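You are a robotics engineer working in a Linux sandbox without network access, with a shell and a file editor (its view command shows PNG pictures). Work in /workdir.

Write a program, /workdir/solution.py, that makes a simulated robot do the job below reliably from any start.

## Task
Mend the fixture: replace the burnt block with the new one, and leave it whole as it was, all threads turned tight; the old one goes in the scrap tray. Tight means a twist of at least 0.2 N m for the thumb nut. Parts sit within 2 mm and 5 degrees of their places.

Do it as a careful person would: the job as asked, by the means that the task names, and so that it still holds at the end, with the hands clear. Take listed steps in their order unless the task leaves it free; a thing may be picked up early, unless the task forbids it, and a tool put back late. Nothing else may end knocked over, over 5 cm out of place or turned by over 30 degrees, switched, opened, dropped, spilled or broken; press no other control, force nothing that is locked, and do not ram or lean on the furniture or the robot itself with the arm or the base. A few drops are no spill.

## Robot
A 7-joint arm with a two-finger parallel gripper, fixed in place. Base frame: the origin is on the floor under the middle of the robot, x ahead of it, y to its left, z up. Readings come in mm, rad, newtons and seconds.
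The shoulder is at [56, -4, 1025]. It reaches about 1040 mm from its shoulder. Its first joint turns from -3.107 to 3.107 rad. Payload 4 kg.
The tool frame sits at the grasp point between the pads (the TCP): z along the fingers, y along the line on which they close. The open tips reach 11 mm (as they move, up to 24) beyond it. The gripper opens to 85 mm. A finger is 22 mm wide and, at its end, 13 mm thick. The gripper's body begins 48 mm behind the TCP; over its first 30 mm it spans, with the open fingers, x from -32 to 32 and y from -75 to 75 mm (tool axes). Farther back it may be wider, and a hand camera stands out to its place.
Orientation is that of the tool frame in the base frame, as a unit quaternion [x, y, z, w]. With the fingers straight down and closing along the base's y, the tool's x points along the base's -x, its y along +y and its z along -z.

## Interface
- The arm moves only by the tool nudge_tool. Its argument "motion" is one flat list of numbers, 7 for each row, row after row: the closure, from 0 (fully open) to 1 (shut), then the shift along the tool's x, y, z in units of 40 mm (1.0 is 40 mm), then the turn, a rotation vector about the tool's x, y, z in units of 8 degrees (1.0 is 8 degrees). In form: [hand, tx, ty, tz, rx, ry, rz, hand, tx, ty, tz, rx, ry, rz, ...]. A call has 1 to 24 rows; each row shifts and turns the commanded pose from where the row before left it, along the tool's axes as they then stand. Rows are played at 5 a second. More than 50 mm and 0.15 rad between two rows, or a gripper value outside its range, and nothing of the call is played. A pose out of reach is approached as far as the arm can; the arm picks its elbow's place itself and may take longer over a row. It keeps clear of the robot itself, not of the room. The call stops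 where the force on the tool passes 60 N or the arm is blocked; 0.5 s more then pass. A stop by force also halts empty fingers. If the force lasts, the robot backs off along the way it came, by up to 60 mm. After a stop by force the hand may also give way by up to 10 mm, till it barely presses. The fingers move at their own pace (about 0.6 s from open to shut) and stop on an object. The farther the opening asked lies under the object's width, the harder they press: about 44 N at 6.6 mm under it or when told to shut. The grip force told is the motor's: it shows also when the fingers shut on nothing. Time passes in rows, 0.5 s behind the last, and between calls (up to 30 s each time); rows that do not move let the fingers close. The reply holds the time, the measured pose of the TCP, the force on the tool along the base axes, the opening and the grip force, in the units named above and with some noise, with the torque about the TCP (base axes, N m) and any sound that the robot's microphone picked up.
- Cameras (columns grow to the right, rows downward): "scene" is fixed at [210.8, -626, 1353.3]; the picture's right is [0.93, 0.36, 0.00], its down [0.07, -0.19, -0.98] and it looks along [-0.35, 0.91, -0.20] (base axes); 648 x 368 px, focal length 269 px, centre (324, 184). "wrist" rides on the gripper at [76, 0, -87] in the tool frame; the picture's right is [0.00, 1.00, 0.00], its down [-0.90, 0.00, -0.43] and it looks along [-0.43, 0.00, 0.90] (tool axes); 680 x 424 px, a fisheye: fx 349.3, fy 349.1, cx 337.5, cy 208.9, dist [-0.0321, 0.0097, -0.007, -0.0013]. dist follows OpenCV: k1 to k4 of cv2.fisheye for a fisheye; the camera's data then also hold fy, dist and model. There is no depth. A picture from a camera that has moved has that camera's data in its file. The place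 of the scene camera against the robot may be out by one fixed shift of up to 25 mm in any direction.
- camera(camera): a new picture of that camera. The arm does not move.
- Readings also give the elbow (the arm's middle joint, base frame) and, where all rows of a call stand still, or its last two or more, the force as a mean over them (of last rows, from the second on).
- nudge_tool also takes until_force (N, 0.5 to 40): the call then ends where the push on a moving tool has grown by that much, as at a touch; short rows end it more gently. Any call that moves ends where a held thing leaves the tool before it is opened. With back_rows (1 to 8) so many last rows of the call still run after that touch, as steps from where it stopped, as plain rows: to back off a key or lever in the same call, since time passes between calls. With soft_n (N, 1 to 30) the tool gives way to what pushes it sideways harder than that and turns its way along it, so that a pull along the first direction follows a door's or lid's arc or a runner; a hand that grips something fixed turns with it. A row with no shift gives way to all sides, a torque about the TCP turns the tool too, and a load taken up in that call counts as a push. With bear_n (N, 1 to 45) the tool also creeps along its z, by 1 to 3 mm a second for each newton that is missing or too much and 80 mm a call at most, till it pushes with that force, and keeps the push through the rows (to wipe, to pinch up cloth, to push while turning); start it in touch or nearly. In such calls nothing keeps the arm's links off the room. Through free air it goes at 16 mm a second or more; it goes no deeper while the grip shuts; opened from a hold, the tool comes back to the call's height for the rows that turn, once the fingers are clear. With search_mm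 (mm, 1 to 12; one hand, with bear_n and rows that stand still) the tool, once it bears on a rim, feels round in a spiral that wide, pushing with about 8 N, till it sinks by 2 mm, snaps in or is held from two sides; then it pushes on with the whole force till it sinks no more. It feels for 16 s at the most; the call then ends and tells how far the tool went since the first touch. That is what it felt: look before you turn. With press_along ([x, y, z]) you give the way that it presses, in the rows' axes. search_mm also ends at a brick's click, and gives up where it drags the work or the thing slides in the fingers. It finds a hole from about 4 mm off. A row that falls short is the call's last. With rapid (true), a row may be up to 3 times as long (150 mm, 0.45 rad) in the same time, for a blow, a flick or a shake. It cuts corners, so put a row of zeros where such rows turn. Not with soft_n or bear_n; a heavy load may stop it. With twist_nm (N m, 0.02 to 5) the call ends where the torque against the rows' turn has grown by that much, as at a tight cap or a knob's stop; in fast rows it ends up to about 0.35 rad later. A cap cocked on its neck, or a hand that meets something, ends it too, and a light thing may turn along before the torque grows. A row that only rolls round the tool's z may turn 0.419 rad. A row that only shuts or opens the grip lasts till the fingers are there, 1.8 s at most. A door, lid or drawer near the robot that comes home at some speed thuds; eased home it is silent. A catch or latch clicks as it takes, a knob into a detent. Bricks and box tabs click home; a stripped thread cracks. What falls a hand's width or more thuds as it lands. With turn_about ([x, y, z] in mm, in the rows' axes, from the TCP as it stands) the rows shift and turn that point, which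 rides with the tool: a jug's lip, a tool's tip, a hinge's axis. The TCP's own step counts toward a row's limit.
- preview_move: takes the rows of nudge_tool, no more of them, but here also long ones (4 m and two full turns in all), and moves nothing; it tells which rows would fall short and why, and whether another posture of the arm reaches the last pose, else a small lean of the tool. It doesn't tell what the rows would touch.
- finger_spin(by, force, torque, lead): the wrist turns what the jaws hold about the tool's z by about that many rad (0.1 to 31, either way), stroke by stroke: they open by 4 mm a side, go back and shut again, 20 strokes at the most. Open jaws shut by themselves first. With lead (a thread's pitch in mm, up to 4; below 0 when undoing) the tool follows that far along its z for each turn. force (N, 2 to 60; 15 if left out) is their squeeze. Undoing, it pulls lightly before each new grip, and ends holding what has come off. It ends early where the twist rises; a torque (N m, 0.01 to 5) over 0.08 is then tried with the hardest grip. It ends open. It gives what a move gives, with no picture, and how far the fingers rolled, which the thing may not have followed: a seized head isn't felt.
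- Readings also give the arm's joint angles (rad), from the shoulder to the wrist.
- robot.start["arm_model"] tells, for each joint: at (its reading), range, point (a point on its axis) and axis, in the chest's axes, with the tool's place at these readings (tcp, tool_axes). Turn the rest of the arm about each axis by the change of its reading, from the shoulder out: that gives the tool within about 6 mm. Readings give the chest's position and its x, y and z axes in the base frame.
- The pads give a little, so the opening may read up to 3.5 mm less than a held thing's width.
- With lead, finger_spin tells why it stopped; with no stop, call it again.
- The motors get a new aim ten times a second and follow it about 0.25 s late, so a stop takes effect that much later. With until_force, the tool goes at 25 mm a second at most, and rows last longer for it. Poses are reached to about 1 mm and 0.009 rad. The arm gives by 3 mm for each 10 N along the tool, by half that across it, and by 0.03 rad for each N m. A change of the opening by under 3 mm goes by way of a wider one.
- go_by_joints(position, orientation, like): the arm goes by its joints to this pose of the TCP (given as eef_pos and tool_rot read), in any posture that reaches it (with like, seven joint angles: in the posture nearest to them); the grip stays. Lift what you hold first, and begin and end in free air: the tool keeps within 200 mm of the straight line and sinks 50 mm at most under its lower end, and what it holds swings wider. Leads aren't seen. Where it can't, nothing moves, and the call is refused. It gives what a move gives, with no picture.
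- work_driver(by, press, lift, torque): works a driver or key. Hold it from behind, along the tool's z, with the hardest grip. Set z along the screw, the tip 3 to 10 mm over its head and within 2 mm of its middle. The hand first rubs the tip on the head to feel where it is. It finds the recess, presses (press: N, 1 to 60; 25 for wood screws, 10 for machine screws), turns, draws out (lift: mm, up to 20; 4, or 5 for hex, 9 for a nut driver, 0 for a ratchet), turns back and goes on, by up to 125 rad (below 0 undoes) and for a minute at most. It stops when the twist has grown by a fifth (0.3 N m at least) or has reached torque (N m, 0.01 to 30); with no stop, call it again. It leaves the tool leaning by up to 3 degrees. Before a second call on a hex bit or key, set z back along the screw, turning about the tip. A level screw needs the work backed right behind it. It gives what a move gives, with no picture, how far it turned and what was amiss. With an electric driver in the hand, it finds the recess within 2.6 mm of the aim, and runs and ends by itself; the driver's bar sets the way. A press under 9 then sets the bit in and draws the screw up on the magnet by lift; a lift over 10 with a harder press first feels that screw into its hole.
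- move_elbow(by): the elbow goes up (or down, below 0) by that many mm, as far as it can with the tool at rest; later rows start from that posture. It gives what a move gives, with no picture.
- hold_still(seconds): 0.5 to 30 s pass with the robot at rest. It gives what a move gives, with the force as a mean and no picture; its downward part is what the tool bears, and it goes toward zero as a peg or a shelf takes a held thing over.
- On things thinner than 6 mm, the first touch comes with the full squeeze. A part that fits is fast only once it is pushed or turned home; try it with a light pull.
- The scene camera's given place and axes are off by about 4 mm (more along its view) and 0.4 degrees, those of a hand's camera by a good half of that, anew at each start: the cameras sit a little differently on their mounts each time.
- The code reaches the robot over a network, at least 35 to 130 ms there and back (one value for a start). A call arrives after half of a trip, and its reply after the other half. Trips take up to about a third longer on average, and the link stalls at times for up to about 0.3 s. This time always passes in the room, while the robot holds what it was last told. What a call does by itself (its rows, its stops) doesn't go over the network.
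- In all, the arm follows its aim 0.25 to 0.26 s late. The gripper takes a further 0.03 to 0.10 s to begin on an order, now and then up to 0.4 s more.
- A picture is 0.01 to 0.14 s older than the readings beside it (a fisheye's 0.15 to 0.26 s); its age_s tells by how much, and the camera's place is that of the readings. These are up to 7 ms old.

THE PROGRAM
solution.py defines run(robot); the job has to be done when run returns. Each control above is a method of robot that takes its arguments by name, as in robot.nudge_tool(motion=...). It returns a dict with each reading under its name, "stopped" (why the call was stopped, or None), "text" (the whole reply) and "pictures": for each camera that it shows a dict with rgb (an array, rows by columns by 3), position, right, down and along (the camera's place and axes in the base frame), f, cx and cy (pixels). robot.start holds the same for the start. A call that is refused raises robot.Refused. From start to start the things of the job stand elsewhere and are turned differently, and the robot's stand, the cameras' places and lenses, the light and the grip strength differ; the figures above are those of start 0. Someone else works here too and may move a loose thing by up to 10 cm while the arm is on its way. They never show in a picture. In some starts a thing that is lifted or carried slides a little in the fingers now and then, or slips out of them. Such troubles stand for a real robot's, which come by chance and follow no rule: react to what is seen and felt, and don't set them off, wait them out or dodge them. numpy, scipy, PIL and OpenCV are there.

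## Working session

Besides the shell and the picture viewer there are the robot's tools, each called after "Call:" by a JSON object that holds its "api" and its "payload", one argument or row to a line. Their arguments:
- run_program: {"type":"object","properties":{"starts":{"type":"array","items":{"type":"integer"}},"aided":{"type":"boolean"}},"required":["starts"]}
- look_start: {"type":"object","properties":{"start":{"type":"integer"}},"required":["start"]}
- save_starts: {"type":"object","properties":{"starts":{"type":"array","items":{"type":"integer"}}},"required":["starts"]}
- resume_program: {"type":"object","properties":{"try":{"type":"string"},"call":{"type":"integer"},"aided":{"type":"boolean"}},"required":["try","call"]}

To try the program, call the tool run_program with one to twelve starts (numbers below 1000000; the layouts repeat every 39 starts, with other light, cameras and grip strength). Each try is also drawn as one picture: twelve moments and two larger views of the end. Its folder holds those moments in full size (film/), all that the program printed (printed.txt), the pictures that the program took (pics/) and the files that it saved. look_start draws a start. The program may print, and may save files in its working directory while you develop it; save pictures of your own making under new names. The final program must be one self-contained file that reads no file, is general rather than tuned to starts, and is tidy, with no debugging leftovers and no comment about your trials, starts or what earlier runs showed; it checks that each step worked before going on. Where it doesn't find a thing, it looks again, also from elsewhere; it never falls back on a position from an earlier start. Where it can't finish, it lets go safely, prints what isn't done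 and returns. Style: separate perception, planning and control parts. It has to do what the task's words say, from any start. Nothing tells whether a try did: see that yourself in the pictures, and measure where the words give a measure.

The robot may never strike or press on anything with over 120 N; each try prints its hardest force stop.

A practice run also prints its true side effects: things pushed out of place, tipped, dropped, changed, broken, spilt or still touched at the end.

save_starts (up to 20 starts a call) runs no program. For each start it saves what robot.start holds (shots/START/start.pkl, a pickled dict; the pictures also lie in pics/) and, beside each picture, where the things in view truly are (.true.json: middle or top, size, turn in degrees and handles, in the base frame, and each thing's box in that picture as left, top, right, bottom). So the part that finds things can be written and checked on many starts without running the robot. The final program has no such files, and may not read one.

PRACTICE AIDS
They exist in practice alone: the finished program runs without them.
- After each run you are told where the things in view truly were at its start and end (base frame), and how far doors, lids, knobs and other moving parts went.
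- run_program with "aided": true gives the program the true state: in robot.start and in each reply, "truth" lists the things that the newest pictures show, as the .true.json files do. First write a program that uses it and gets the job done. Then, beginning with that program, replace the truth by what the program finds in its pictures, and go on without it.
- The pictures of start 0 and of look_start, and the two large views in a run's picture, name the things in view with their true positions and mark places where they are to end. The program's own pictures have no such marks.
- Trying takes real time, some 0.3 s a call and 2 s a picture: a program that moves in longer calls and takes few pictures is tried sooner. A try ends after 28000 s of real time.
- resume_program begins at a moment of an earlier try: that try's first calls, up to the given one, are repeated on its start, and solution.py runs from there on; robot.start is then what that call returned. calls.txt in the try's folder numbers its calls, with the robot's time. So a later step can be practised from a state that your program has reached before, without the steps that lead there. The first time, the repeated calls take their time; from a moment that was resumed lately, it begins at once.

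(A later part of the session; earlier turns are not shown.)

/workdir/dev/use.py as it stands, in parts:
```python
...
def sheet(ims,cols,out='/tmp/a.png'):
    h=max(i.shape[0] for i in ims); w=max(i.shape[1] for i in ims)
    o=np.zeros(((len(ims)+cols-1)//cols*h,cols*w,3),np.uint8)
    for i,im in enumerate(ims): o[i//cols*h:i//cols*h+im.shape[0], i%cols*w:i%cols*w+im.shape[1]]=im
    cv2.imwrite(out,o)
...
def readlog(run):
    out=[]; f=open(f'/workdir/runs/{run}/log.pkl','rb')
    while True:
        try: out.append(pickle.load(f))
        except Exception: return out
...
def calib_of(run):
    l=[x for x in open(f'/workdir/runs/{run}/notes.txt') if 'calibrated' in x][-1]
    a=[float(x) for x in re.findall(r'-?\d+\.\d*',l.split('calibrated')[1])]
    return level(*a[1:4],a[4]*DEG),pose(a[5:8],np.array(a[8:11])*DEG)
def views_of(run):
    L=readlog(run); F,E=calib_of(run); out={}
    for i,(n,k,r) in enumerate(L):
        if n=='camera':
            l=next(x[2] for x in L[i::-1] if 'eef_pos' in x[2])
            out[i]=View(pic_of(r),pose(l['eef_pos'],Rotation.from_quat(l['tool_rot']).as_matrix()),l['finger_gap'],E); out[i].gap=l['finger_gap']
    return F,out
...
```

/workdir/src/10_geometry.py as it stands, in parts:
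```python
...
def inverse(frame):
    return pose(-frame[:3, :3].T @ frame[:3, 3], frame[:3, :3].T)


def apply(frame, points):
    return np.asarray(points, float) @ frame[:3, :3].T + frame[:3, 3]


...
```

Call:
{"api": "run_program", "payload": {
  "starts": [71,47,83,70,57,66,69,75,59,56,55,48]
}}

```text
start 71: the program ran to its end; ended at 788 s after 465 calls; force stops 0; side effects: none; picture: runs/017_start71/film.png
truly, at the start (base frame, mm): new block middle [105.0, 768.0, 763.0], turned -94.0 degrees; clamp plate middle [136.0, 603.0, 795.0], turned -45.0 degrees; thumb nut middle [104.0, 636.0, 807.0], turned -45.0 degrees; thumb nut middle [169.0, 571.0, 807.0], turned -45.0 degrees; burnt block middle [136.0, 603.0, 798.0], turned -45.0 degrees; scrap tray top [342.0, 490.0, 754.0], turned -42.0 degrees; scrap tray middle [342.0, 490.0, 765.0], turned -42.0 degrees
truly, at the end (base frame, mm): new block middle [137.0, 603.0, 798.0], turned -45.0 degrees; clamp plate middle [136.0, 603.0, 795.0], turned -45.0 degrees; thumb nut middle [104.0, 636.0, 807.0], turned -180.0 degrees; thumb nut middle [169.0, 571.0, 807.0], turned 175.0 degrees; burnt block middle [340.0, 491.0, 767.0], turned -67.0 degrees; scrap tray top [342.0, 490.0, 754.0], turned -42.0 degrees; scrap tray middle [342.0, 490.0, 765.0], turned -42.0 degrees
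The fixture is mended.

start 47: the program ran to its end; ended at 454 s after 228 calls; force stops 0; side effects: none; picture: runs/017_start47/film.png
truly, at the start (base frame, mm): new block middle [478.0, 590.0, 763.0], turned -61.0 degrees; clamp plate middle [278.0, 603.0, 795.0], turned -45.0 degrees; thumb nut middle [245.0, 636.0, 807.0], turned -45.0 degrees; thumb nut middle [310.0, 571.0, 807.0], turned -45.0 degrees; burnt block middle [278.0, 603.0, 798.0], turned -45.0 degrees; scrap tray top [568.0, 430.0, 754.0], turned -27.0 degrees
truly, at the end (base frame, mm): new block middle [478.0, 590.0, 763.0], turned -61.0 degrees; clamp plate middle [277.0, 603.0, 803.0], turned -45.0 degrees; thumb nut middle [315.0, 692.0, 793.0], turned -136.0 degrees; thumb nut middle [366.0, 640.0, 793.0], turned -138.0 degrees; burnt block middle [278.0, 603.0, 798.0], turned -45.0 degrees; scrap tray top [568.0, 430.0, 754.0], turned -27.0 degrees; scrap tray middle [568.0, 430.0, 765.0], turned -27.0 degrees
Stopped: the clamp plate could not be made out from near by. Not done: take off the clamp plate; put the burnt block in the scrap tray; put the new block on its pins; put the clamp plate back; screw on the left thumb nut; screw on the right thumb nut; tighten the left thumb nut; tighten the right thumb nut; confirm that all parts are in their places.

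start 83: the program ran to its end; ended at 805 s after 455 calls; force stops 0; side effects: none; picture: runs/017_start83/film.png
truly, at the start (base frame, mm): new block middle [448.0, 596.0, 763.0], turned -71.0 degrees; clamp plate middle [278.0, 603.0, 795.0], turned -45.0 degrees; thumb nut middle [245.0, 636.0, 807.0], turned -45.0 degrees; thumb nut middle [310.0, 571.0, 807.0], turned -45.0 degrees; burnt block middle [278.0, 603.0, 798.0], turned -45.0 degrees; scrap tray top [568.0, 490.0, 754.0], turned -61.0 degrees
truly, at the end (base frame, mm): new block middle [278.0, 604.0, 798.0], turned -45.0 degrees; clamp plate middle [278.0, 604.0, 795.0], turned -45.0 degrees; thumb nut middle [245.0, 636.0, 807.0], turned 172.0 degrees; thumb nut middle [310.0, 571.0, 807.0], turned 167.0 degrees; burnt block middle [566.0, 491.0, 767.0], turned -72.0 degrees; scrap tray top [568.0, 490.0, 754.0], turned -61.0 degrees; scrap tray middle [568.0, 490.0, 765.0], turned -61.0 degrees
The fixture is mended.

start 70: the program ran to its end; ended at 840 s after 491 calls; force stops 0; side effects: none; picture: runs/017_start70/film.png
truly, at the start (base frame, mm): new block middle [315.0, 522.0, 763.0], turned -52.0 degrees; clamp plate middle [243.0, 639.0, 795.0], turned -45.0 degrees; thumb nut middle [210.0, 671.0, 807.0], turned -45.0 degrees; thumb nut middle [275.0, 606.0, 807.0], turned -45.0 degrees; burnt block middle [243.0, 639.0, 798.0], turned -45.0 degrees; scrap tray top [492.0, 552.0, 754.0], turned -47.0 degrees
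truly, at the end (base frame, mm): new block middle [243.0, 638.0, 798.0], turned -45.0 degrees; clamp plate middle [242.0, 638.0, 795.0], turned -45.0 degrees; thumb nut middle [210.0, 671.0, 807.0], turned 176.0 degrees; thumb nut middle [275.0, 606.0, 807.0], turned 168.0 degrees; burnt block middle [494.0, 553.0, 767.0], turned -67.0 degrees; scrap tray top [492.0, 552.0, 754.0], turned -47.0 degrees; scrap tray middle [492.0, 552.0, 765.0], turned -47.0 degrees
The fixture is mended.

start 57: the program ran to its end; ended at 732 s after 446 calls; force stops 0; side effects: none; picture: runs/017_start57/film.png
truly, at the start (base frame, mm): new block middle [302.0, 305.0, 763.0], turned 156.0 degrees; clamp plate middle [207.0, 462.0, 795.0], turned -45.0 degrees; thumb nut middle [175.0, 494.0, 807.0], turned -45.0 degrees; thumb nut middle [240.0, 429.0, 807.0], turned -45.0 degrees; burnt block middle [207.0, 462.0, 798.0], turned -45.0 degrees; scrap tray top [411.0, 375.0, 754.0], turned -102.0 degrees; scrap tray middle [411.0, 375.0, 765.0], turned -102.0 degrees
truly, at the end (base frame, mm): new block middle [207.0, 461.0, 798.0], turned 135.0 degrees; clamp plate middle [207.0, 462.0, 795.0], turned -45.0 degrees; thumb nut middle [175.0, 494.0, 807.0], turned 175.0 degrees; thumb nut middle [240.0, 429.0, 807.0], turned 171.0 degrees; burnt block middle [414.0, 378.0, 767.0], turned -71.0 degrees; scrap tray top [411.0, 375.0, 754.0], turned -102.0 degrees; scrap tray middle [411.0, 375.0, 765.0], turned -102.0 degrees
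The fixture is mended.

start 66: the program ran to its end; ended at 766 s after 423 calls; force stops 0; side effects: none; picture: runs/017_start66/film.png
truly, at the start (base frame, mm): new block middle [296.0, 445.0, 763.0], turned 22.0 degrees; clamp plate middle [207.0, 532.0, 795.0], turned -45.0 degrees; thumb nut middle [175.0, 565.0, 807.0], turned -45.0 degrees; thumb nut middle [240.0, 500.0, 807.0], turned -45.0 degrees; burnt block middle [207.0, 532.0, 798.0], turned -45.0 degrees; scrap tray top [464.0, 427.0, 754.0], turned -45.0 degrees
truly, at the end (base frame, mm): new block middle [207.0, 533.0, 798.0], turned -45.0 degrees; clamp plate middle [207.0, 532.0, 795.0], turned -45.0 degrees; thumb nut middle [175.0, 565.0, 807.0], turned 167.0 degrees; thumb nut middle [240.0, 500.0, 807.0], turned 169.0 degrees; burnt block middle [464.0, 429.0, 767.0], turned -72.0 degrees; scrap tray top [464.0, 427.0, 754.0], turned -45.0 degrees; scrap tray middle [464.0, 427.0, 765.0], turned -45.0 degrees
The fixture is mended.

start 69: the program ran to its end; ended at 756 s after 428 calls; force stops 0; side effects: none; picture: runs/017_start69/film.png
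truly, at the start (base frame, mm): new block middle [318.0, 508.0, 763.0], turned -122.0 degrees; clamp plate middle [207.0, 603.0, 795.0], turned -45.0 degrees; thumb nut middle [175.0, 636.0, 807.0], turned -45.0 degrees; thumb nut middle [240.0, 571.0, 807.0], turned -45.0 degrees; burnt block middle [207.0, 603.0, 798.0], turned -45.0 degrees; scrap tray top [507.0, 434.0, 754.0], turned -41.0 degrees; scrap tray middle [507.0, 434.0, 765.0], turned -41.0 degrees
truly, at the end (base frame, mm): new block middle [207.0, 603.0, 798.0], turned -45.0 degrees; clamp plate middle [207.0, 603.0, 795.0], turned -45.0 degrees; thumb nut middle [175.0, 636.0, 807.0], turned -170.0 degrees; thumb nut middle [240.0, 571.0, 807.0], turned 176.0 degrees; burnt block middle [507.0, 434.0, 767.0], turned -77.0 degrees; scrap tray top [507.0, 434.0, 754.0], turned -41.0 degrees; scrap tray middle [507.0, 434.0, 765.0], turned -41.0 degrees
The fixture is mended.

start 75: the program ran to its end; ended at 814 s after 452 calls; force stops 0; side effects: none; picture: runs/017_start75/film.png
truly, at the start (base frame, mm): new block middle [248.0, 480.0, 763.0], turned 94.0 degrees; clamp plate middle [136.0, 603.0, 795.0], turned -45.0 degrees; thumb nut middle [104.0, 636.0, 807.0], turned -45.0 degrees; thumb nut middle [169.0, 571.0, 807.0], turned -45.0 degrees; burnt block middle [136.0, 603.0, 798.0], turned -45.0 degrees; scrap tray top [354.0, 545.0, 754.0], turned -48.0 degrees; scrap tray middle [354.0, 545.0, 765.0], turned -48.0 degrees
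truly, at the end (base frame, mm): new block middle [136.0, 603.0, 798.0], turned 134.0 degrees; clamp plate middle [136.0, 603.0, 795.0], turned -45.0 degrees; thumb nut middle [104.0, 636.0, 807.0], turned 180.0 degrees; thumb nut middle [169.0, 571.0, 807.0], turned 177.0 degrees; burnt block middle [353.0, 546.0, 767.0], turned -66.0 degrees; scrap tray top [354.0, 545.0, 754.0], turned -48.0 degrees; scrap tray middle [354.0, 545.0, 765.0], turned -48.0 degrees
The fixture is mended.

start 59: the program ran to its end; ended at 814 s after 465 calls; force stops 0; side effects: none; picture: runs/017_start59/film.png
truly, at the start (base frame, mm): new block middle [387.0, 590.0, 763.0], turned 138.0 degrees; clamp plate middle [243.0, 639.0, 795.0], turned -45.0 degrees; thumb nut middle [210.0, 671.0, 807.0], turned -45.0 degrees; thumb nut middle [275.0, 606.0, 807.0], turned -45.0 degrees; burnt block middle [243.0, 639.0, 798.0], turned -45.0 degrees; scrap tray top [498.0, 495.0, 754.0], turned 44.0 degrees
truly, at the end (base frame, mm): new block middle [242.0, 639.0, 798.0], turned 135.0 degrees; clamp plate middle [242.0, 639.0, 795.0], turned -45.0 degrees; thumb nut middle [210.0, 671.0, 807.0], turned 176.0 degrees; thumb nut middle [275.0, 606.0, 807.0], turned 170.0 degrees; burnt block middle [498.0, 497.0, 767.0], turned -70.0 degrees; scrap tray top [498.0, 495.0, 754.0], turned 44.0 degrees; scrap tray middle [498.0, 495.0, 765.0], turned 44.0 degrees; leaflet middle [35.0, 961.0, 883.0], turned -37.0 degrees
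The fixture is mended.

start 56: the program ran to its end; ended at 748 s after 442 calls; force stops 0; side effects: none; picture: runs/017_start56/film.png
truly, at the start (base frame, mm): new block middle [209.0, 429.0, 763.0], turned 167.0 degrees; clamp plate middle [136.0, 532.0, 795.0], turned -45.0 degrees; thumb nut middle [104.0, 565.0, 807.0], turned -45.0 degrees; thumb nut middle [169.0, 500.0, 807.0], turned -45.0 degrees; burnt block middle [136.0, 532.0, 798.0], turned -45.0 degrees; scrap tray top [444.0, 380.0, 754.0], turned -48.0 degrees; scrap tray middle [444.0, 380.0, 765.0], turned -48.0 degrees
truly, at the end (base frame, mm): new block middle [136.0, 532.0, 798.0], turned 135.0 degrees; clamp plate middle [136.0, 532.0, 795.0], turned -45.0 degrees; thumb nut middle [104.0, 565.0, 807.0], turned -179.0 degrees; thumb nut middle [169.0, 500.0, 807.0], turned 174.0 degrees; burnt block middle [442.0, 381.0, 767.0], turned -82.0 degrees; scrap tray top [445.0, 380.0, 754.0], turned -48.0 degrees; scrap tray middle [445.0, 380.0, 765.0], turned -48.0 degrees
The fixture is mended.

start 55: the program ran to its end; ended at 861 s after 470 calls; force stops 0; side effects: none; picture: runs/017_start55/film.png
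truly, at the start (base frame, mm): new block middle [373.0, 497.0, 763.0], turned 13.0 degrees; clamp plate middle [207.0, 532.0, 795.0], turned -45.0 degrees; thumb nut middle [175.0, 565.0, 807.0], turned -45.0 degrees; thumb nut middle [240.0, 500.0, 807.0], turned -45.0 degrees; burnt block middle [207.0, 532.0, 798.0], turned -45.0 degrees; scrap tray top [481.0, 400.0, 754.0], turned -42.0 degrees; scrap tray middle [481.0, 400.0, 765.0], turned -42.0 degrees
truly, at the end (base frame, mm): new block middle [207.0, 532.0, 798.0], turned -45.0 degrees; clamp plate middle [207.0, 533.0, 795.0], turned -45.0 degrees; thumb nut middle [175.0, 565.0, 807.0], turned 156.0 degrees; thumb nut middle [240.0, 500.0, 807.0], turned 175.0 degrees; burnt block middle [482.0, 399.0, 767.0], turned -76.0 degrees; scrap tray top [481.0, 400.0, 754.0], turned -42.0 degrees; scrap tray middle [481.0, 400.0, 765.0], turned -42.0 degrees
The fixture is mended.

start 48: the program ran to its end; ended at 633 s after 333 calls; force stops 0; side effects: none; picture: runs/017_start48/film.png
truly, at the start (base frame, mm): new block middle [382.0, 349.0, 763.0], turned -154.0 degrees; clamp plate middle [278.0, 462.0, 795.0], turned -45.0 degrees; thumb nut middle [245.0, 494.0, 807.0], turned -45.0 degrees; thumb nut middle [310.0, 429.0, 807.0], turned -45.0 degrees; burnt block middle [278.0, 462.0, 798.0], turned -45.0 degrees; scrap tray top [514.0, 322.0, 754.0], turned -34.0 degrees; scrap tray middle [514.0, 322.0, 765.0], turned -34.0 degrees
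truly, at the end (base frame, mm): new block middle [278.0, 462.0, 798.0], turned 136.0 degrees; clamp plate middle [292.0, 469.0, 802.0], turned -46.0 degrees; thumb nut middle [315.0, 548.0, 793.0], turned -140.0 degrees; thumb nut middle [367.0, 499.0, 793.0], turned -136.0 degrees; burnt block middle [512.0, 321.0, 767.0], turned -74.0 degrees; scrap tray top [514.0, 322.0, 754.0], turned -34.0 degrees; scrap tray middle [514.0, 322.0, 765.0], turned -34.0 degrees; leaflet middle [85.0, 775.0, 883.0], turned -32.0 degrees
Stopped: the clamp plate could not be made out from near by. Not done: put the clamp plate back; screw on the left thumb nut; screw on the right thumb nut; tighten the left thumb nut; tighten the right thumb nut; confirm that all parts are in their places.
```

```bash
cd /workdir
cp solution.py dev/solution_017.py
sed -n '/take off the clamp/,$p' runs/017_start47/notes.txt | cut -c1-330 | head -20; echo; sed -n '/put the clamp/,$p' runs/017_start48/notes.txt | cut -c1-330 | head -24; echo; grep -E "MISHAP|still on|STOPPED|KEYS" runs/017_*/notes.txt | grep -v "it sank\|since the first" | cut -c1-230
```

```text
[148] STEP take off the clamp plate 305.40
[152] spot clamp plate as expected 0.88 (0.3,-0.3,6.3 yaw 0.1 tilt 0.1)
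[159] pick clamp plate (0.7,0.6,27.9 yaw -179.5 tilt 0.5) 36.30 38.10
[161] STOPPED stopped in row 1: the held thing left the tool; the commanded pose is now the measured one
[165] MISHAP the clamp plate left the fingers t: 324.2 | eef_pos: [312.4, 638.7, 830.0] | tool_rot: [0.384, 0.923, -0.001, 0.002] | wrist_force: [-1.0, 1.0, 0.7] | mean force: [-0.29, -0.11, -0.04] | moment: [0.02, 0.01, 0.02] | finger_gap: 27.9 | grip_force: 0.1 
[171] spot clamp plate [(0.13, '(-5.5,52.2,0.0 yaw -2.3 tilt 0.0)'), (0.28, '(-4.6,-8.2,0.0 yaw 179.9 tilt 0.0)'), (0.18, '(-35.4,-4.7,0.0 yaw -179.9 tilt 0.0)')]
[174] spot clamp plate [(0.15, '(-5.1,50.2,0.0 yaw 0.0 tilt 0.0)'), (0.5, '(-4.1,-6.3,0.1 yaw 179.6 tilt 0.0)')]
[177] spot clamp plate [(0.16, '(-5.0,51.9,0.0 yaw 1.7 tilt 0.0)'), (0.66, '(3.5,-1.9,0.0 yaw -179.9 tilt 0.0)')]
[181] spot clamp plate [(0.26, '(2.0,-2.2,0.1 yaw 179.9 tilt 0.0)'), (0.34, '(-14.7,-2.2,-0.0 yaw -180.0 tilt 0.0)'), (0.29, '(16.1,-2.2,0.0 yaw 179.9 tilt 0.0)')]
[184] spot clamp plate [(0.42, '(4.6,-2.7,0.1 yaw -179.2 tilt 0.0)'), (0.39, '(-4.3,-3.2,0.1 yaw -180.0 tilt 0.0)')]
[187] spot clamp plate [(0.66, '(3.3,-1.8,-0.0 yaw -179.8 tilt 0.0)'), (0.65, '(3.3,-1.9,-0.0 yaw -179.8 tilt 0.0)')]
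[190] spot clamp plate [(0.27, '(2.2,-2.1,0.0 yaw 179.9 tilt 0.0)'), (0.33, '(-2.6,1.9,0.1 yaw -180.0 tilt 0.0)'), (0.31, '(-34.5,1.9,0.0 yaw 180.0 tilt 0.0)')]
[193] spot clamp plate [(0.41, '(4.6,-2.6,0.1 yaw -179.1 tilt 0.0)'), (0.37, '(-4.7,-3.1,0.1 yaw -179.9 tilt 0.0)')]
[196] spot clamp plate [(0.69, '(3.0,-2.1,-0.0 yaw -179.7 tilt 0.0)'), (0.69, '(3.0,-2.1,-0.0 yaw -179.7 tilt 0.0)')]
[199] spot clamp plate [(0.26, '(3.4,-2.1,0.1 yaw 179.9 tilt 0.0)'), (0.36, '(-13.8,-2.1,0.0 yaw 180.0 tilt 0.0)'), (0.29, '(15.4,-2.2,-0.0 yaw 179.9 tilt 0.0)')]
[203] spot clamp plate [(0.4, '(4.3,-2.4,0.1 yaw -179.2 tilt 0.0)'), (0.38, '(-4.8,-2.9,0.1 yaw -179.9 tilt 0.0)')]
[207] spot clamp plate [(0.68, '(3.6,-2.1,-0.0 yaw -179.8 tilt 0.0)'), (0.68, '(3.6,-2.1,-0.0 yaw -179.8 tilt 0.0)')]
[210] spot clamp plate [(0.26, '(2.3,-2.4,-0.0 yaw 179.8 tilt 0.0)'), (0.37, '(-14.4,-2.3,-0.0 yaw -180.0 tilt 0.0)'), (0.28, '(15.9,-2.4,-0.1 yaw 179.8 tilt 0.0)')]
[214] spot clamp plate [(0.4, '(4.7,-0.4,0.0 yaw -179.9 tilt 0.0)'), (0.39, '(-4.7,-0.4,0.0 yaw -179.7 tilt 0.0)')]
[217] spot clamp plate [(0.69, '(3.5,-2.0,-0.1 yaw -179.7 tilt 0.0)'), (0.69, '(3.5,-2.0,-0.0 yaw -179.7 tilt 0.0)')]

[204] STEP put the clamp plate back 361.60
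[208] spot clamp plate as expected 1.00 (-0.4,49.8,7.2 yaw -0.3 tilt 0.0)
[211] pick clamp plate (-0.0,49.7,28.7 yaw -0.4 tilt 0.4) 36.10 35.50
[217] MISHAP the clamp plate left the fingers t: 375.4 | eef_pos: [277.6, 461.3, 844.9] | tool_rot: [0.923, -0.385, -0.002, -0.003] | wrist_force: [0.3, 0.2, -0.4] | mean force: [0.16, -0.03, -0.06] | moment: [0.0, 0.01, 0.01] | finger_gap: 26.9 | grip_force: 0.0 
[222] spot clamp plate [(0.2, '(-0.2,-0.3,0.1 yaw 0.9 tilt 0.0)'), (0.3, '(4.1,10.8,0.0 yaw 179.1 tilt 0.0)')]
[226] spot clamp plate [(0.25, '(2.2,-1.0,0.1 yaw 3.1 tilt 0.0)'), (0.0, '(264.7,-86.0,-35.0 yaw -179.7 tilt 0.0)'), (0.0, '(225.5,-85.1,-35.0 yaw -179.7 tilt 0.0)'), (0.36, '(5.6,11.0,0.1 yaw 179.0 tilt 0.0)')]
[230] spot clamp plate [(0.45, '(0.2,0.4,0.0 yaw -0.4 tilt 0.0)'), (0.48, '(5.1,11.9,0.0 yaw 179.1 tilt 0.0)')]
[233] spot clamp plate [(0.4, '(-0.5,-0.2,-0.0 yaw -0.1 tilt 0.0)'), (0.26, '(365.6,268.0,-35.0 yaw 90.4 tilt 0.0)'), (0.25, '(365.3,354.1,-35.0 yaw 90.3 tilt 0.0)'), (0.37, '(19.9,6.6,0.0 yaw -179.8 tilt 0.0)')]
[236] spot clamp plate [(0.43, '(2.1,-2.4,0.0 yaw 2.1 tilt 0.0)'), (0.39, '(-424.2,277.1,-35.0 yaw 138.3 tilt 0.0)'), (0.4, '(-402.0,257.1,-35.0 yaw 138.1 tilt 0.0)'), (0.27, '(-382.8,229.3,-35.0 yaw 132.8 tilt 0.0)')]
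[239] spot clamp plate [(0.44, '(2.7,-2.7,-0.0 yaw 0.5 tilt 0.0)'), (0.56, '(5.0,12.9,-0.0 yaw 178.3 tilt 0.0)')]
[242] spot clamp plate [(0.35, '(6.1,11.0,0.0 yaw 179.0 tilt 0.0)'), (0.34, '(6.6,11.0,0.0 yaw 179.0 tilt 0.0)'), (0.29, '(40.1,10.4,-0.0 yaw 179.0 tilt 0.0)')]
[246] spot clamp plate [(0.36, '(5.4,11.3,-0.0 yaw 179.0 tilt 0.0)'), (0.35, '(5.6,11.3,0.0 yaw 179.1 tilt 0.0)')]
[249] spot clamp plate [(0.48, '(5.0,11.8,0.0 yaw 179.1 tilt 0.0)'), (0.49, '(5.3,11.8,0.0 yaw 179.1 tilt 0.0)')]
[252] spot clamp plate [(0.52, '(4.9,11.0,0.0 yaw 179.0 tilt 0.0)'), (0.0, '(-186.0,-88.1,-35.0 yaw -179.7 tilt 0.0)'), (0.27, '(365.9,269.8,-35.0 yaw 90.6 tilt 0.0)'), (0.32, '(14.5,13.2,-0.0 yaw -177.8 tilt 0.0)')]
[255] spot clamp plate [(0.56, '(5.4,11.0,0.0 yaw 179.1 tilt 0.0)'), (0.37, '(-417.7,272.3,-35.0 yaw 138.3 tilt 0.0)'), (0.41, '(-401.2,249.9,-35.0 yaw 138.6 tilt 0.0)'), (0.25, '(-382.3,229.6,-35.0 yaw 128.9 tilt 0.0)')]
[259] spot clamp plate [(0.4, '(6.1,10.8,0.0 yaw 178.9 tilt 0.0)'), (0.41, '(7.1,10.7,0.1 yaw 178.9 tilt 0.0)'), (0.28, '(-29.0,11.5,0.0 yaw 178.8 tilt 0.0)')]
[262] spot clamp plate [(0.33, '(5.3,11.1,-0.0 yaw 179.1 tilt 0.1)'), (0.0, '(446.0,-63.6,-35.0 yaw 112.8 tilt 0.0)'), (0.36, '(5.4,11.1,0.0 yaw 179.1 tilt 0.0)')]
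[266] spot clamp plate [(0.51, '(5.3,11.9,0.0 yaw 179.1 tilt 0.0)'), (0.51, '(5.8,11.9,0.0 yaw 179.2 tilt 0.0)')]
[270] spot clamp plate [(0.51, '(5.0,11.0,0.0 yaw 179.0 tilt 0.0)'), (0.09, '(372.0,363.3,-35.0 yaw 117.4 tilt 0.0)'), (0.33, '(14.3,10.8,-0.0 yaw 179.1 tilt 0.0)')]
[273] spot clamp plate [(0.54, '(5.3,11.0,0.0 yaw 179.1 tilt 0.0)'), (0.37, '(-419.8,270.0,-35.0 yaw 138.7 tilt 0.0)'), (0.37, '(-400.8,253.1,-35.0 yaw 138.6 tilt 0.0)'), (0.26, '(-387.8,233.8,-35.0 yaw 132.2 tilt 0.0)')]
[276] spot clamp plate [(0.61, '(5.3,12.8,0.0 yaw 178.3 tilt 0.1)'), (0.59, '(5.4,12.8,-0.0 yaw 178.3 tilt 0.0)')]
[279] spot clamp plate [(0.36, '(6.4,11.2,0.0 yaw 179.0 tilt 0.1)'), (0.35, '(6.4,11.2,0.0 yaw 179.0 tilt 0.0)'), (0.26, '(32.3,10.7,-0.0 yaw 179.0 tilt 0.0)')]
[283] spot clamp plate [(0.38, '(5.2,15.8,-0.0 yaw 178.9 tilt 0.1)'), (0.37, '(5.1,11.4,0.0 yaw 179.0 tilt 0.0)')]
[287] spot clamp plate [(0.46, '(5.8,11.8,0.0 yaw 179.1 tilt 0.1)'), (0.46, '(4.8,11.9,0.0 yaw 179.2 tilt 0.0)')]

runs/017_start47/notes.txt:[161] STOPPED stopped in row 1: the held thing left the tool; the commanded pose is now the measured one
runs/017_start47/notes.txt:[165] MISHAP the clamp plate left the fingers t: 324.2 | eef_pos: [312.4, 638.7, 830.0] | tool_rot: [0.384, 0.923, -0.001, 0.002] | wrist_force: [-1.0, 1.0, 0.7] | mean force: [-0.29, -0.11, -0.04] | mom
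runs/017_start48/notes.txt:[217] MISHAP the clamp plate left the fingers t: 375.4 | eef_pos: [277.6, 461.3, 844.9] | tool_rot: [0.923, -0.385, -0.002, -0.003] | wrist_force: [0.3, 0.2, -0.4] | mean force: [0.16, -0.03, -0.06] | mo
runs/017_start75/notes.txt:[160] STOPPED stopped in row 1: the held thing left the tool; the commanded pose is now the measured one
runs/017_start75/notes.txt:[164] MISHAP the clamp plate left the fingers t: 325.7 | eef_pos: [171.7, 639.6, 828.7] | tool_rot: [0.384, 0.924, 0.001, 0.0] | wrist_force: [-0.1, 0.5, 0.1] | mean force: [0.06, 0.18, 0.05] | moment: [
```

```bash
cd /workdir && cat > /tmp/q.py <<'E'
exec(open('dev/use.py').read())
for run,a,b in (('017_start47',158,163),('017_start75',157,162),('017_start48',210,218)):
    L=readlog(run); F,_=calib_of(run)
    for i in range(a,b):
        n,k,r=L[i]
        if 'eef_pos' in r: print(run[-2:],i,n,len(k.get('motion',[]))//7,r['t'],apply(inverse(F),r['eef_pos']),r['finger_gap'],r['grip_force'],r['wrist_force'],r['stopped'] and r['stopped'][:50],[ (x,r[x]) for x in r if 'sound' in x or 'hear' in x])
ims=[]
for run,ks in (('017_start47',(171,177)),('017_start48',(217,222,230)),('017_start75',(164,))):
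    F,V=views_of(run)
    ims+=[V[k].rgb[...,::-1].astype(np.uint8) for k in ks]
sheet(ims,3)
# slides
import collections
for run in sorted(glob.glob('runs/017_*')):
    out=[]
    for m in re.finditer(r'\[(\d+)\] grip (.*?) ([\d.]+) \[(.*?)\] \[(.*?)\] \[(.*?)\]',open(run+'/notes.txt').read()):
        d=np.array(m[5].split(),float); r=np.array(m[6].split(),float)
        if abs(d[2])>1.6 or abs(d[0])>1.3 or abs(r[1])>2.5 or float(m[3])<0.62: out.append(f"[{m[1]}]{m[2][:7]} {m[3]} dx{d[0]:.1f} dz{d[2]:.1f} sw{r[1]:.1f}")
    print(run[-2:],'; '.join(out))
E
python3 /tmp/q.py
```

```text
47 158 nudge_tool 2 316.8 [ 0.69  0.85 27.87] 47.7 0.1 [-0.1, 0.1, -0.1] None []
47 159 nudge_tool 1 318.3 [ 0.69  0.57 27.87] 36.3 38.1 [-1.0, 0.8, 0.7] None []
47 160 nudge_tool 6 320.1 [-0.72  0.85 50.27] 25.4 0.0 [-0.1, -0.3, -0.1] None []
47 161 nudge_tool 1 320.9 [-0.65  0.78 50.07] 27.9 0.0 [-0.7, 0.3, 0.1] stopped in row 1: the held thing left the tool; th []
47 162 nudge_tool 3 322.2 [ 2.08 50.07 59.27] 27.9 0.1 [0.7, 1.0, -0.4] None []
75 157 nudge_tool 2 318.1 [-0.04 -0.42 27.21] 47.1 0.1 [-0.2, 0.5, 0.6] None []
75 158 nudge_tool 1 319.6 [-0.04 -0.42 27.21] 35.8 37.6 [0.3, -0.3, -0.2] None []
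75 159 nudge_tool 6 321.6 [ 0.31 -0.92 49.81] 25.4 0.0 [0.2, -0.4, 0.3] None []
75 160 nudge_tool 1 322.6 [ 0.38 -1.13 56.41] 27.3 0.1 [-0.5, -0.3, 0.3] stopped in row 1: the held thing left the tool; th []
75 161 nudge_tool 3 323.8 [ 0.07 49.85 59.81] 27.3 0.1 [-0.6, -0.1, 0.2] None []
48 210 nudge_tool 4 368.1 [ 0.06 49.76 28.51] 46.8 0.1 [-0.7, 0.6, 0.4] None []
48 211 nudge_tool 1 369.2 [-0.01 49.69 28.71] 36.1 35.5 [0.1, 1.0, -0.7] None []
48 212 nudge_tool 6 371.0 [-0.15 49.55 50.61] 36.1 35.2 [-0.5, -0.7, -0.3] None []
48 213 nudge_tool 1 371.9 [-0.08 49.34 59.61] 36.1 35.2 [0.3, 0.0, -1.3] None []
48 214 nudge_tool 2 373.1 [ 0.66 -0.37 59.71] 26.9 0.1 [0.1, -0.1, 0.8] None []
48 215 hold_still 0 374.2 [ 0.52  0.05 59.81] 26.9 0.1 [0.0, -0.3, 0.0] None []
48 216 hold_still 0 375.4 [ 0.59 -0.02 59.81] 26.9 0.0 [0.3, 0.2, -0.4] None []
47 
48 [71]left th 0.89 dx0.2 dz-4.2 sw0.4
55 [78]left th 0.98 dx-0.3 dz-3.4 sw0.7; [137]right t 0.84 dx0.1 dz-3.9 sw0.2; [186]burnt b 0.57 dx-0.4 dz0.1 sw-0.3; [278]left th 0.60 dx-0.4 dz-0.3 sw0.5; [290]left th 0.60 dx-0.1 dz0.1 sw0.0; [297]left th 0.58 dx-0.3 dz-0.1 sw-0.2; [374]right t 0.61 dx-0.1 dz-1.1 sw0.5
56 [137]right t 0.91 dx0.3 dz-2.0 sw0.4
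57 [145]right t 0.99 dx0.2 dz-1.9 sw0.8
59 
66 [74]left th 0.97 dx0.2 dz-2.8 sw0.4; [131]right t 0.91 dx0.2 dz-2.5 sw0.5; [179]burnt b 0.83 dx-0.0 dz4.5 sw0.1
69 [267]left th 0.49 dx0.0 dz0.9 sw0.1
70 [154]right t 0.89 dx-0.2 dz-1.9 sw0.5
71 [85]left th 0.94 dx0.0 dz-2.7 sw1.2; [141]right t 0.95 dx0.2 dz-2.2 sw1.1
75 [77]left th 0.90 dx-0.1 dz-1.8 sw1.0; [138]right t 0.96 dx0.1 dz-1.7 sw0.9; [186]clamp p 0.89 dx1.3 dz-5.6 sw-0.5
83 [135]right t 0.94 dx0.4 dz-2.0 sw0.2; [188]burnt b 0.61 dx-0.3 dz0.8 sw0.2; [356]right t 0.56 dx-0.1 dz-0.1 sw0.7
```

View /tmp/a.png

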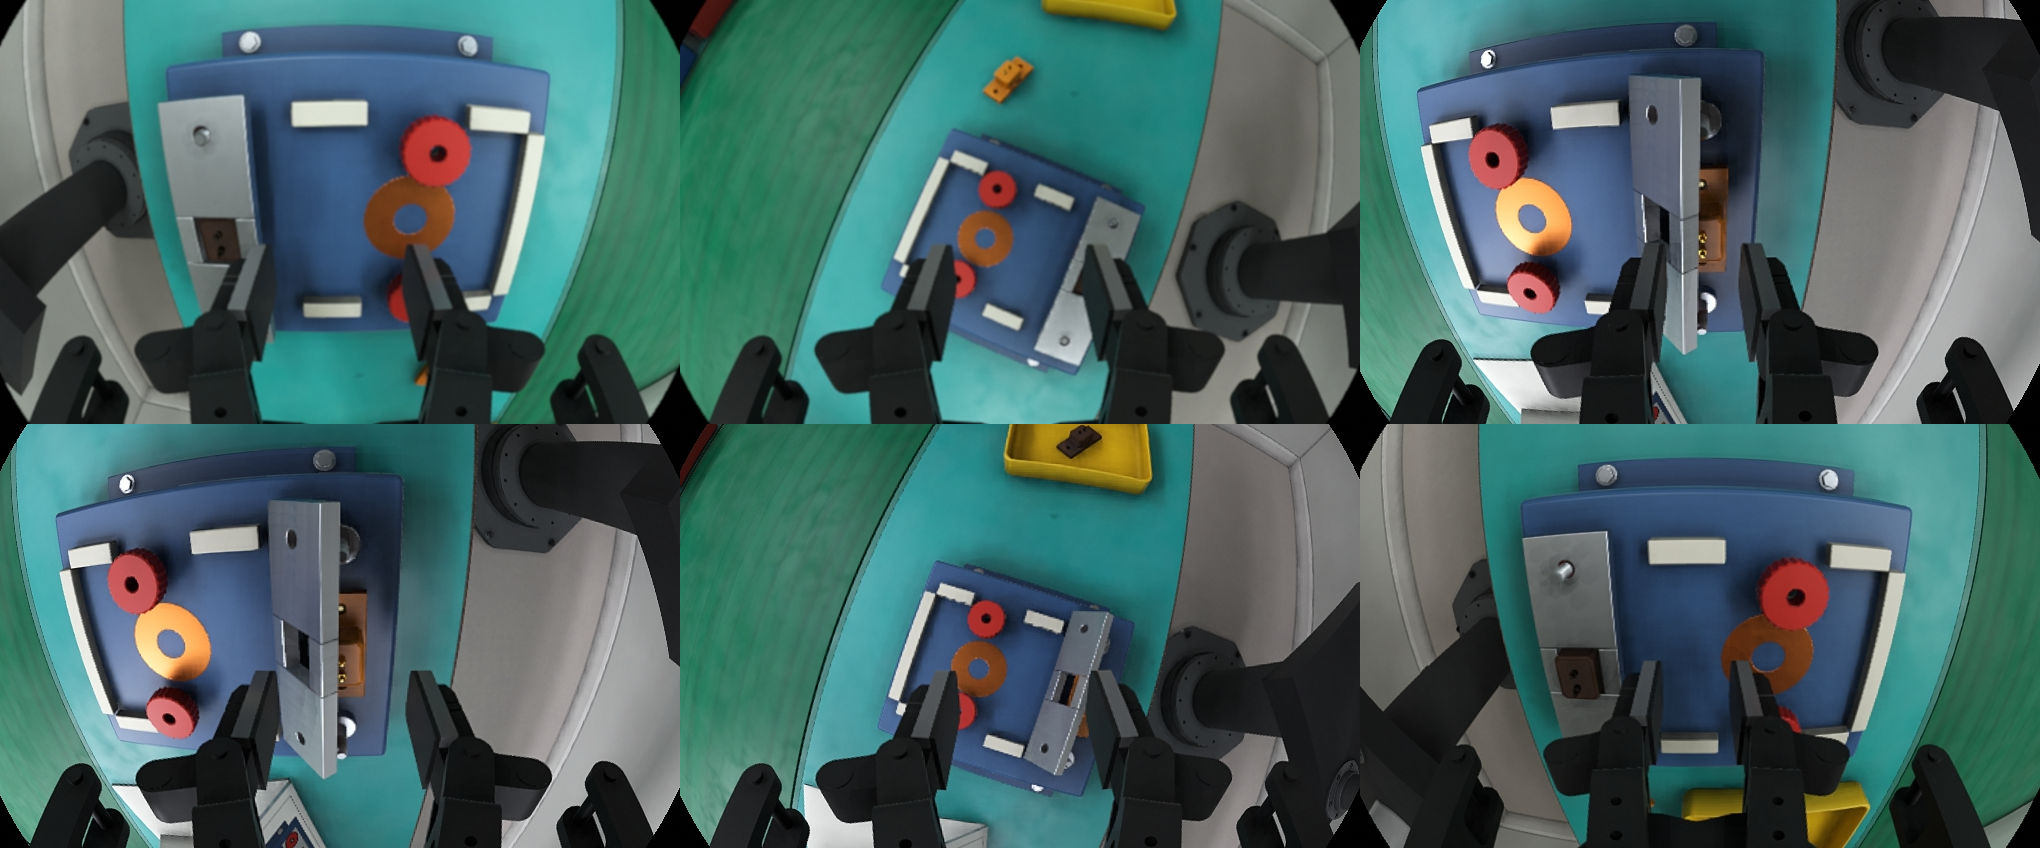

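```bash
cd /workdir && sed -n '1,18p' runs/017_start48/notes.txt | cut -c1-170; sed -n '4,16p' runs/017_start55/notes.txt | cut -c1-170; sed -n '/take off the clamp/,/put the burnt/p' runs/017_start75/notes.txt | cut -c1-220; python3 - <<'E'
exec(open('dev/use.py').read())
for run in sorted(glob.glob('runs/017_*')):
    L=readlog(run[5:]); F,_=calib_of(run[5:]); txt=open(run+'/notes.txt').read()
    for m in list(re.finditer(r'\[(\d+)\] pick clamp',txt))[:1]:
        i=int(m[1]); a,b=L[i][2],L[i+1][2]
        print(run[-2:],apply(inverse(F),a['eef_pos']),apply(inverse(F),b['eef_pos']),a['grip_force'],b['finger_gap'],b['wrist_force'],round(b['t']-a['t'],1))
E
```

```text
[0] STEP find the fixture, the new block and the tray 0.00
[30] calibrated 0.98 [277.2  461.73 785.09] -45.28 [-1.62  0.55  6.18] [-0.   -0.12  0.33]
[30] spot new block [(0.98, '(152.0,-5.8,-35.0 yaw 71.4 tilt 0.0)')]
[30] STEP take off the left thumb nut 35.20
[35] turn 270 False (-45.4,0.9,44.4 yaw -110.0 tilt 0.3) [0.3, -3.0, -4.4] [0.13, -0.08, 0.04] 43.00
[38] turn 270 False (-45.5,0.7,45.2 yaw -110.5 tilt 0.2) [1.4, -2.2, -3.9] [0.09, -0.12, 0.06] 43.60
[43] turn 270 False (-45.5,0.3,45.6 yaw -110.3 tilt 0.3) [2.1, -0.3, -3.0] [0.14, -0.11, -0.02] 43.20
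[46] turn 270 False (-45.5,0.7,46.7 yaw -110.2 tilt 0.3) [1.0, -1.4, -0.8] [0.11, -0.1, 0.03] 43.60
[50] turn 270 False (-45.4,0.9,47.4 yaw -110.2 tilt 0.4) [1.7, -0.8, -4.6] [-0.02, -0.15, 0.03] 42.80
[54] turn 270 False (-45.3,0.7,48.3 yaw -110.0 tilt 0.4) [2.9, 0.6, -1.4] [0.15, -0.14, 0.05] 42.90
[58] turn 270 False (-45.5,0.0,48.4 yaw -110.0 tilt 0.2) [0.4, 3.0, -0.6] [0.07, -0.15, -0.03] 42.90
[61] turn 270 False (-45.4,0.4,49.7 yaw -110.5 tilt 0.1) [-1.3, 1.0, -3.3] [0.11, -0.14, 0.04] 43.10
[64] turn 270 False (-45.4,0.2,51.4 yaw -110.2 tilt 0.1) [0.3, 0.1, -0.8] [0.02, 0.02, -0.01] 42.60
[71] grip left thumb nut 0.89 [ 0.58  0.29 26.88] [ 0.19  0.29 -4.23] [ 0.02  0.42 -0.  ]
[72] hover (-36.7,87.8,3.7 yaw 0.3 tilt 0.3) [0.6, -0.1, 0.2]
[75] grip left thumb nut 0.84 [ 0.95 -0.08 26.39] [ 0.37 -0.37 -0.49] [-0.03  0.33  0.  ]
[75] lowered (-36.6,87.3,4.2 yaw 0.2 tilt 0.5) [0.3, -0.2, 0.5]
[79] spot left thumb nut as expected 0.94 (-34.7,87.4,0.1 yaw 0.2 tilt 0.0)
[29] STEP take off the left thumb nut 35.50
[35] turn 270 False (-45.7,-0.0,44.3 yaw -101.2 tilt 0.3) [-1.1, 0.1, -2.2] [0.07, 0.13, 0.01] 44.40
[40] turn 270 False (-45.4,-0.4,45.5 yaw -101.3 tilt 0.3) [-3.0, -3.6, -1.6] [-0.02, -0.06, -0.01] 44.70
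[43] turn 270 False (-45.6,-0.2,46.8 yaw -101.4 tilt 0.4) [-0.9, -5.6, 0.2] [-0.07, -0.03, -0.04] 44.70
[49] turn 270 False (-45.5,-0.3,45.9 yaw -101.2 tilt 0.2) [-1.8, -4.6, -2.1] [-0.11, -0.18, 0.0] 44.90
[54] turn 270 False (-45.4,-0.0,47.1 yaw -101.2 tilt 0.0) [-1.8, -0.4, -0.2] [-0.01, 0.0, 0.01] 45.30
[59] turn 270 False (-45.5,-0.2,48.6 yaw -101.6 tilt 0.4) [1.4, -2.0, -0.6] [0.01, -0.21, -0.05] 45.30
[63] turn 270 False (-45.4,-0.2,48.4 yaw -101.4 tilt 0.2) [-2.0, -2.0, -3.9] [-0.04, 0.02, -0.02] 44.60
[67] turn 270 False (-45.6,-0.4,49.9 yaw -101.2 tilt 0.1) [-0.3, 0.7, -1.2] [0.17, -0.11, -0.01] 44.60
[72] turn 270 False (-45.7,1.0,52.1 yaw -101.4 tilt 0.3) [-1.3, -3.6, -0.6] [-0.06, 0.07, 0.0] 45.10
[78] grip left thumb nut 0.98 [ 0.7   0.66 28.37] [-0.28  0.66 -3.42] [ 0.08  0.69 -0.  ]
[79] hover (-36.0,87.4,2.8 yaw -10.1 tilt 0.3) [0.0, 0.2, 0.0]
[82] grip left thumb nut 0.89 [ 1.    0.43 28.5 ] [ 0.3  -0.23  0.13] [-0.01 -0.08  0.  ]
[146] STEP take off the clamp plate 305.60
[150] spot clamp plate as expected 0.89 (0.4,-0.3,5.9 yaw 0.0 tilt 0.0)
[158] pick clamp plate (-0.0,-0.4,27.2 yaw 180.0 tilt 0.0) 35.80 37.60
[160] STOPPED stopped in row 1: the held thing left the tool; the commanded pose is now the measured one
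[164] MISHAP the clamp plate left the fingers t: 325.7 | eef_pos: [171.7, 639.6, 828.7] | tool_rot: [0.384, 0.924, 0.001, 0.0] | wrist_force: [-0.1, 0.5, 0.1] | mean force: [0.06, 0.18, 0.05] | moment: [0.03, 0.0, -0.01]
[170] spot clamp plate [(0.13, '(-2.9,52.3,-0.1 yaw -2.2 tilt 0.0)'), (0.77, '(0.9,-2.9,0.2 yaw 179.4 tilt 0.1)'), (0.32, '(-32.3,-2.6,0.2 yaw 179.4 tilt 0.1)')]
[174] spot clamp plate [(0.63, '(0.9,-0.0,0.5 yaw 179.7 tilt 0.1)'), (0.08, '(-47.2,-114.9,-35.0 yaw 135.7 tilt 0.0)'), (0.64, '(3.8,-0.0,0.4 yaw 179.8 tilt 0.0)')]
[177] spot clamp plate [(0.64, '(3.3,-0.2,0.7 yaw 179.7 tilt 0.0)'), (0.1, '(-49.4,-102.8,-35.0 yaw 134.7 tilt 0.0)'), (0.64, '(1.7,-0.2,0.4 yaw 179.7 tilt 0.0)')]
[180] pick clamp plate (0.9,-0.3,24.9 yaw 179.6 tilt 0.2) 35.80 30.70
[186] grip clamp plate 0.89 [ 0.57  0.47 18.84] [ 1.29  0.47 -5.63] [ 0.02 -0.53 -0.1 ]
[187] hover (0.8,50.2,9.2 yaw -180.0 tilt 0.3) [-0.8, 0.0, -1.3]
[190] grip clamp plate 0.97 [ 0.64  0.45 18.41] [ 0.07 -0.01 -0.43] [-0.01  0.12 -0.03]
[190] lowered (0.6,50.3,7.8 yaw -179.9 tilt 0.2) [-0.7, 0.0, 0.9]
[194] spot clamp plate as expected 0.99 (0.6,50.2,7.1 yaw 180.0 tilt 0.0)
[194] STEP put the burnt block in the scrap tray 357.40
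47 [ 0.69  0.57 27.87] [-0.72  0.85 50.27] 38.1 25.4 [-0.1, -0.3, -0.1] 1.8
48 [ 0.02 -0.16 26.71] [ 0.3   0.4  49.61] 35.8 36.0 [-0.2, -0.3, -1.4] 1.9
55 [-0.05 -0.83 27.59] [ 0.3   0.66 49.19] 36.8 35.8 [0.6, -1.1, -0.7] 1.8
56 [ 0.12  0.36 26.57] [-0.58 -0.49 49.57] 44.9 36.2 [0.0, -0.6, -1.7] 1.8
57 [-0.38 -0.2  27.01] [-0.45  0.3  49.91] 43.9 36.0 [-0.8, 0.9, -1.1] 1.8
59 [-0.23 -0.24 27.01] [-0.65 -0.52 49.71] 29.3 36.3 [0.9, 0.5, -0.3] 1.8
66 [-0.24 -0.58 27.35] [-0.66 -0.3  49.95] 37.4 36.2 [-0.3, -0.2, -2.1] 1.8
69 [ 0.26 -0.12 27.35] [ 0.47 -0.19 50.55] 37.3 35.9 [0.1, 0.8, -1.8] 1.9
70 [ 0.26 -0.32 27.42] [ 0.33 -1.24 49.62] 30.3 36.1 [-0.1, -0.3, -0.6] 1.8
71 [-0.24 -0.21 26.16] [-0.1  -0.07 48.96] 42.4 36.1 [0.0, -0.9, -0.1] 2.0
75 [-0.04 -0.42 27.21] [ 0.31 -0.92 49.81] 37.6 25.4 [0.2, -0.4, 0.3] 2.0
83 [ 0.33 -0.13 26.84] [-0.73 -0.77 49.84] 36.5 36.1 [0.6, 0.1, 0.7] 1.8
```

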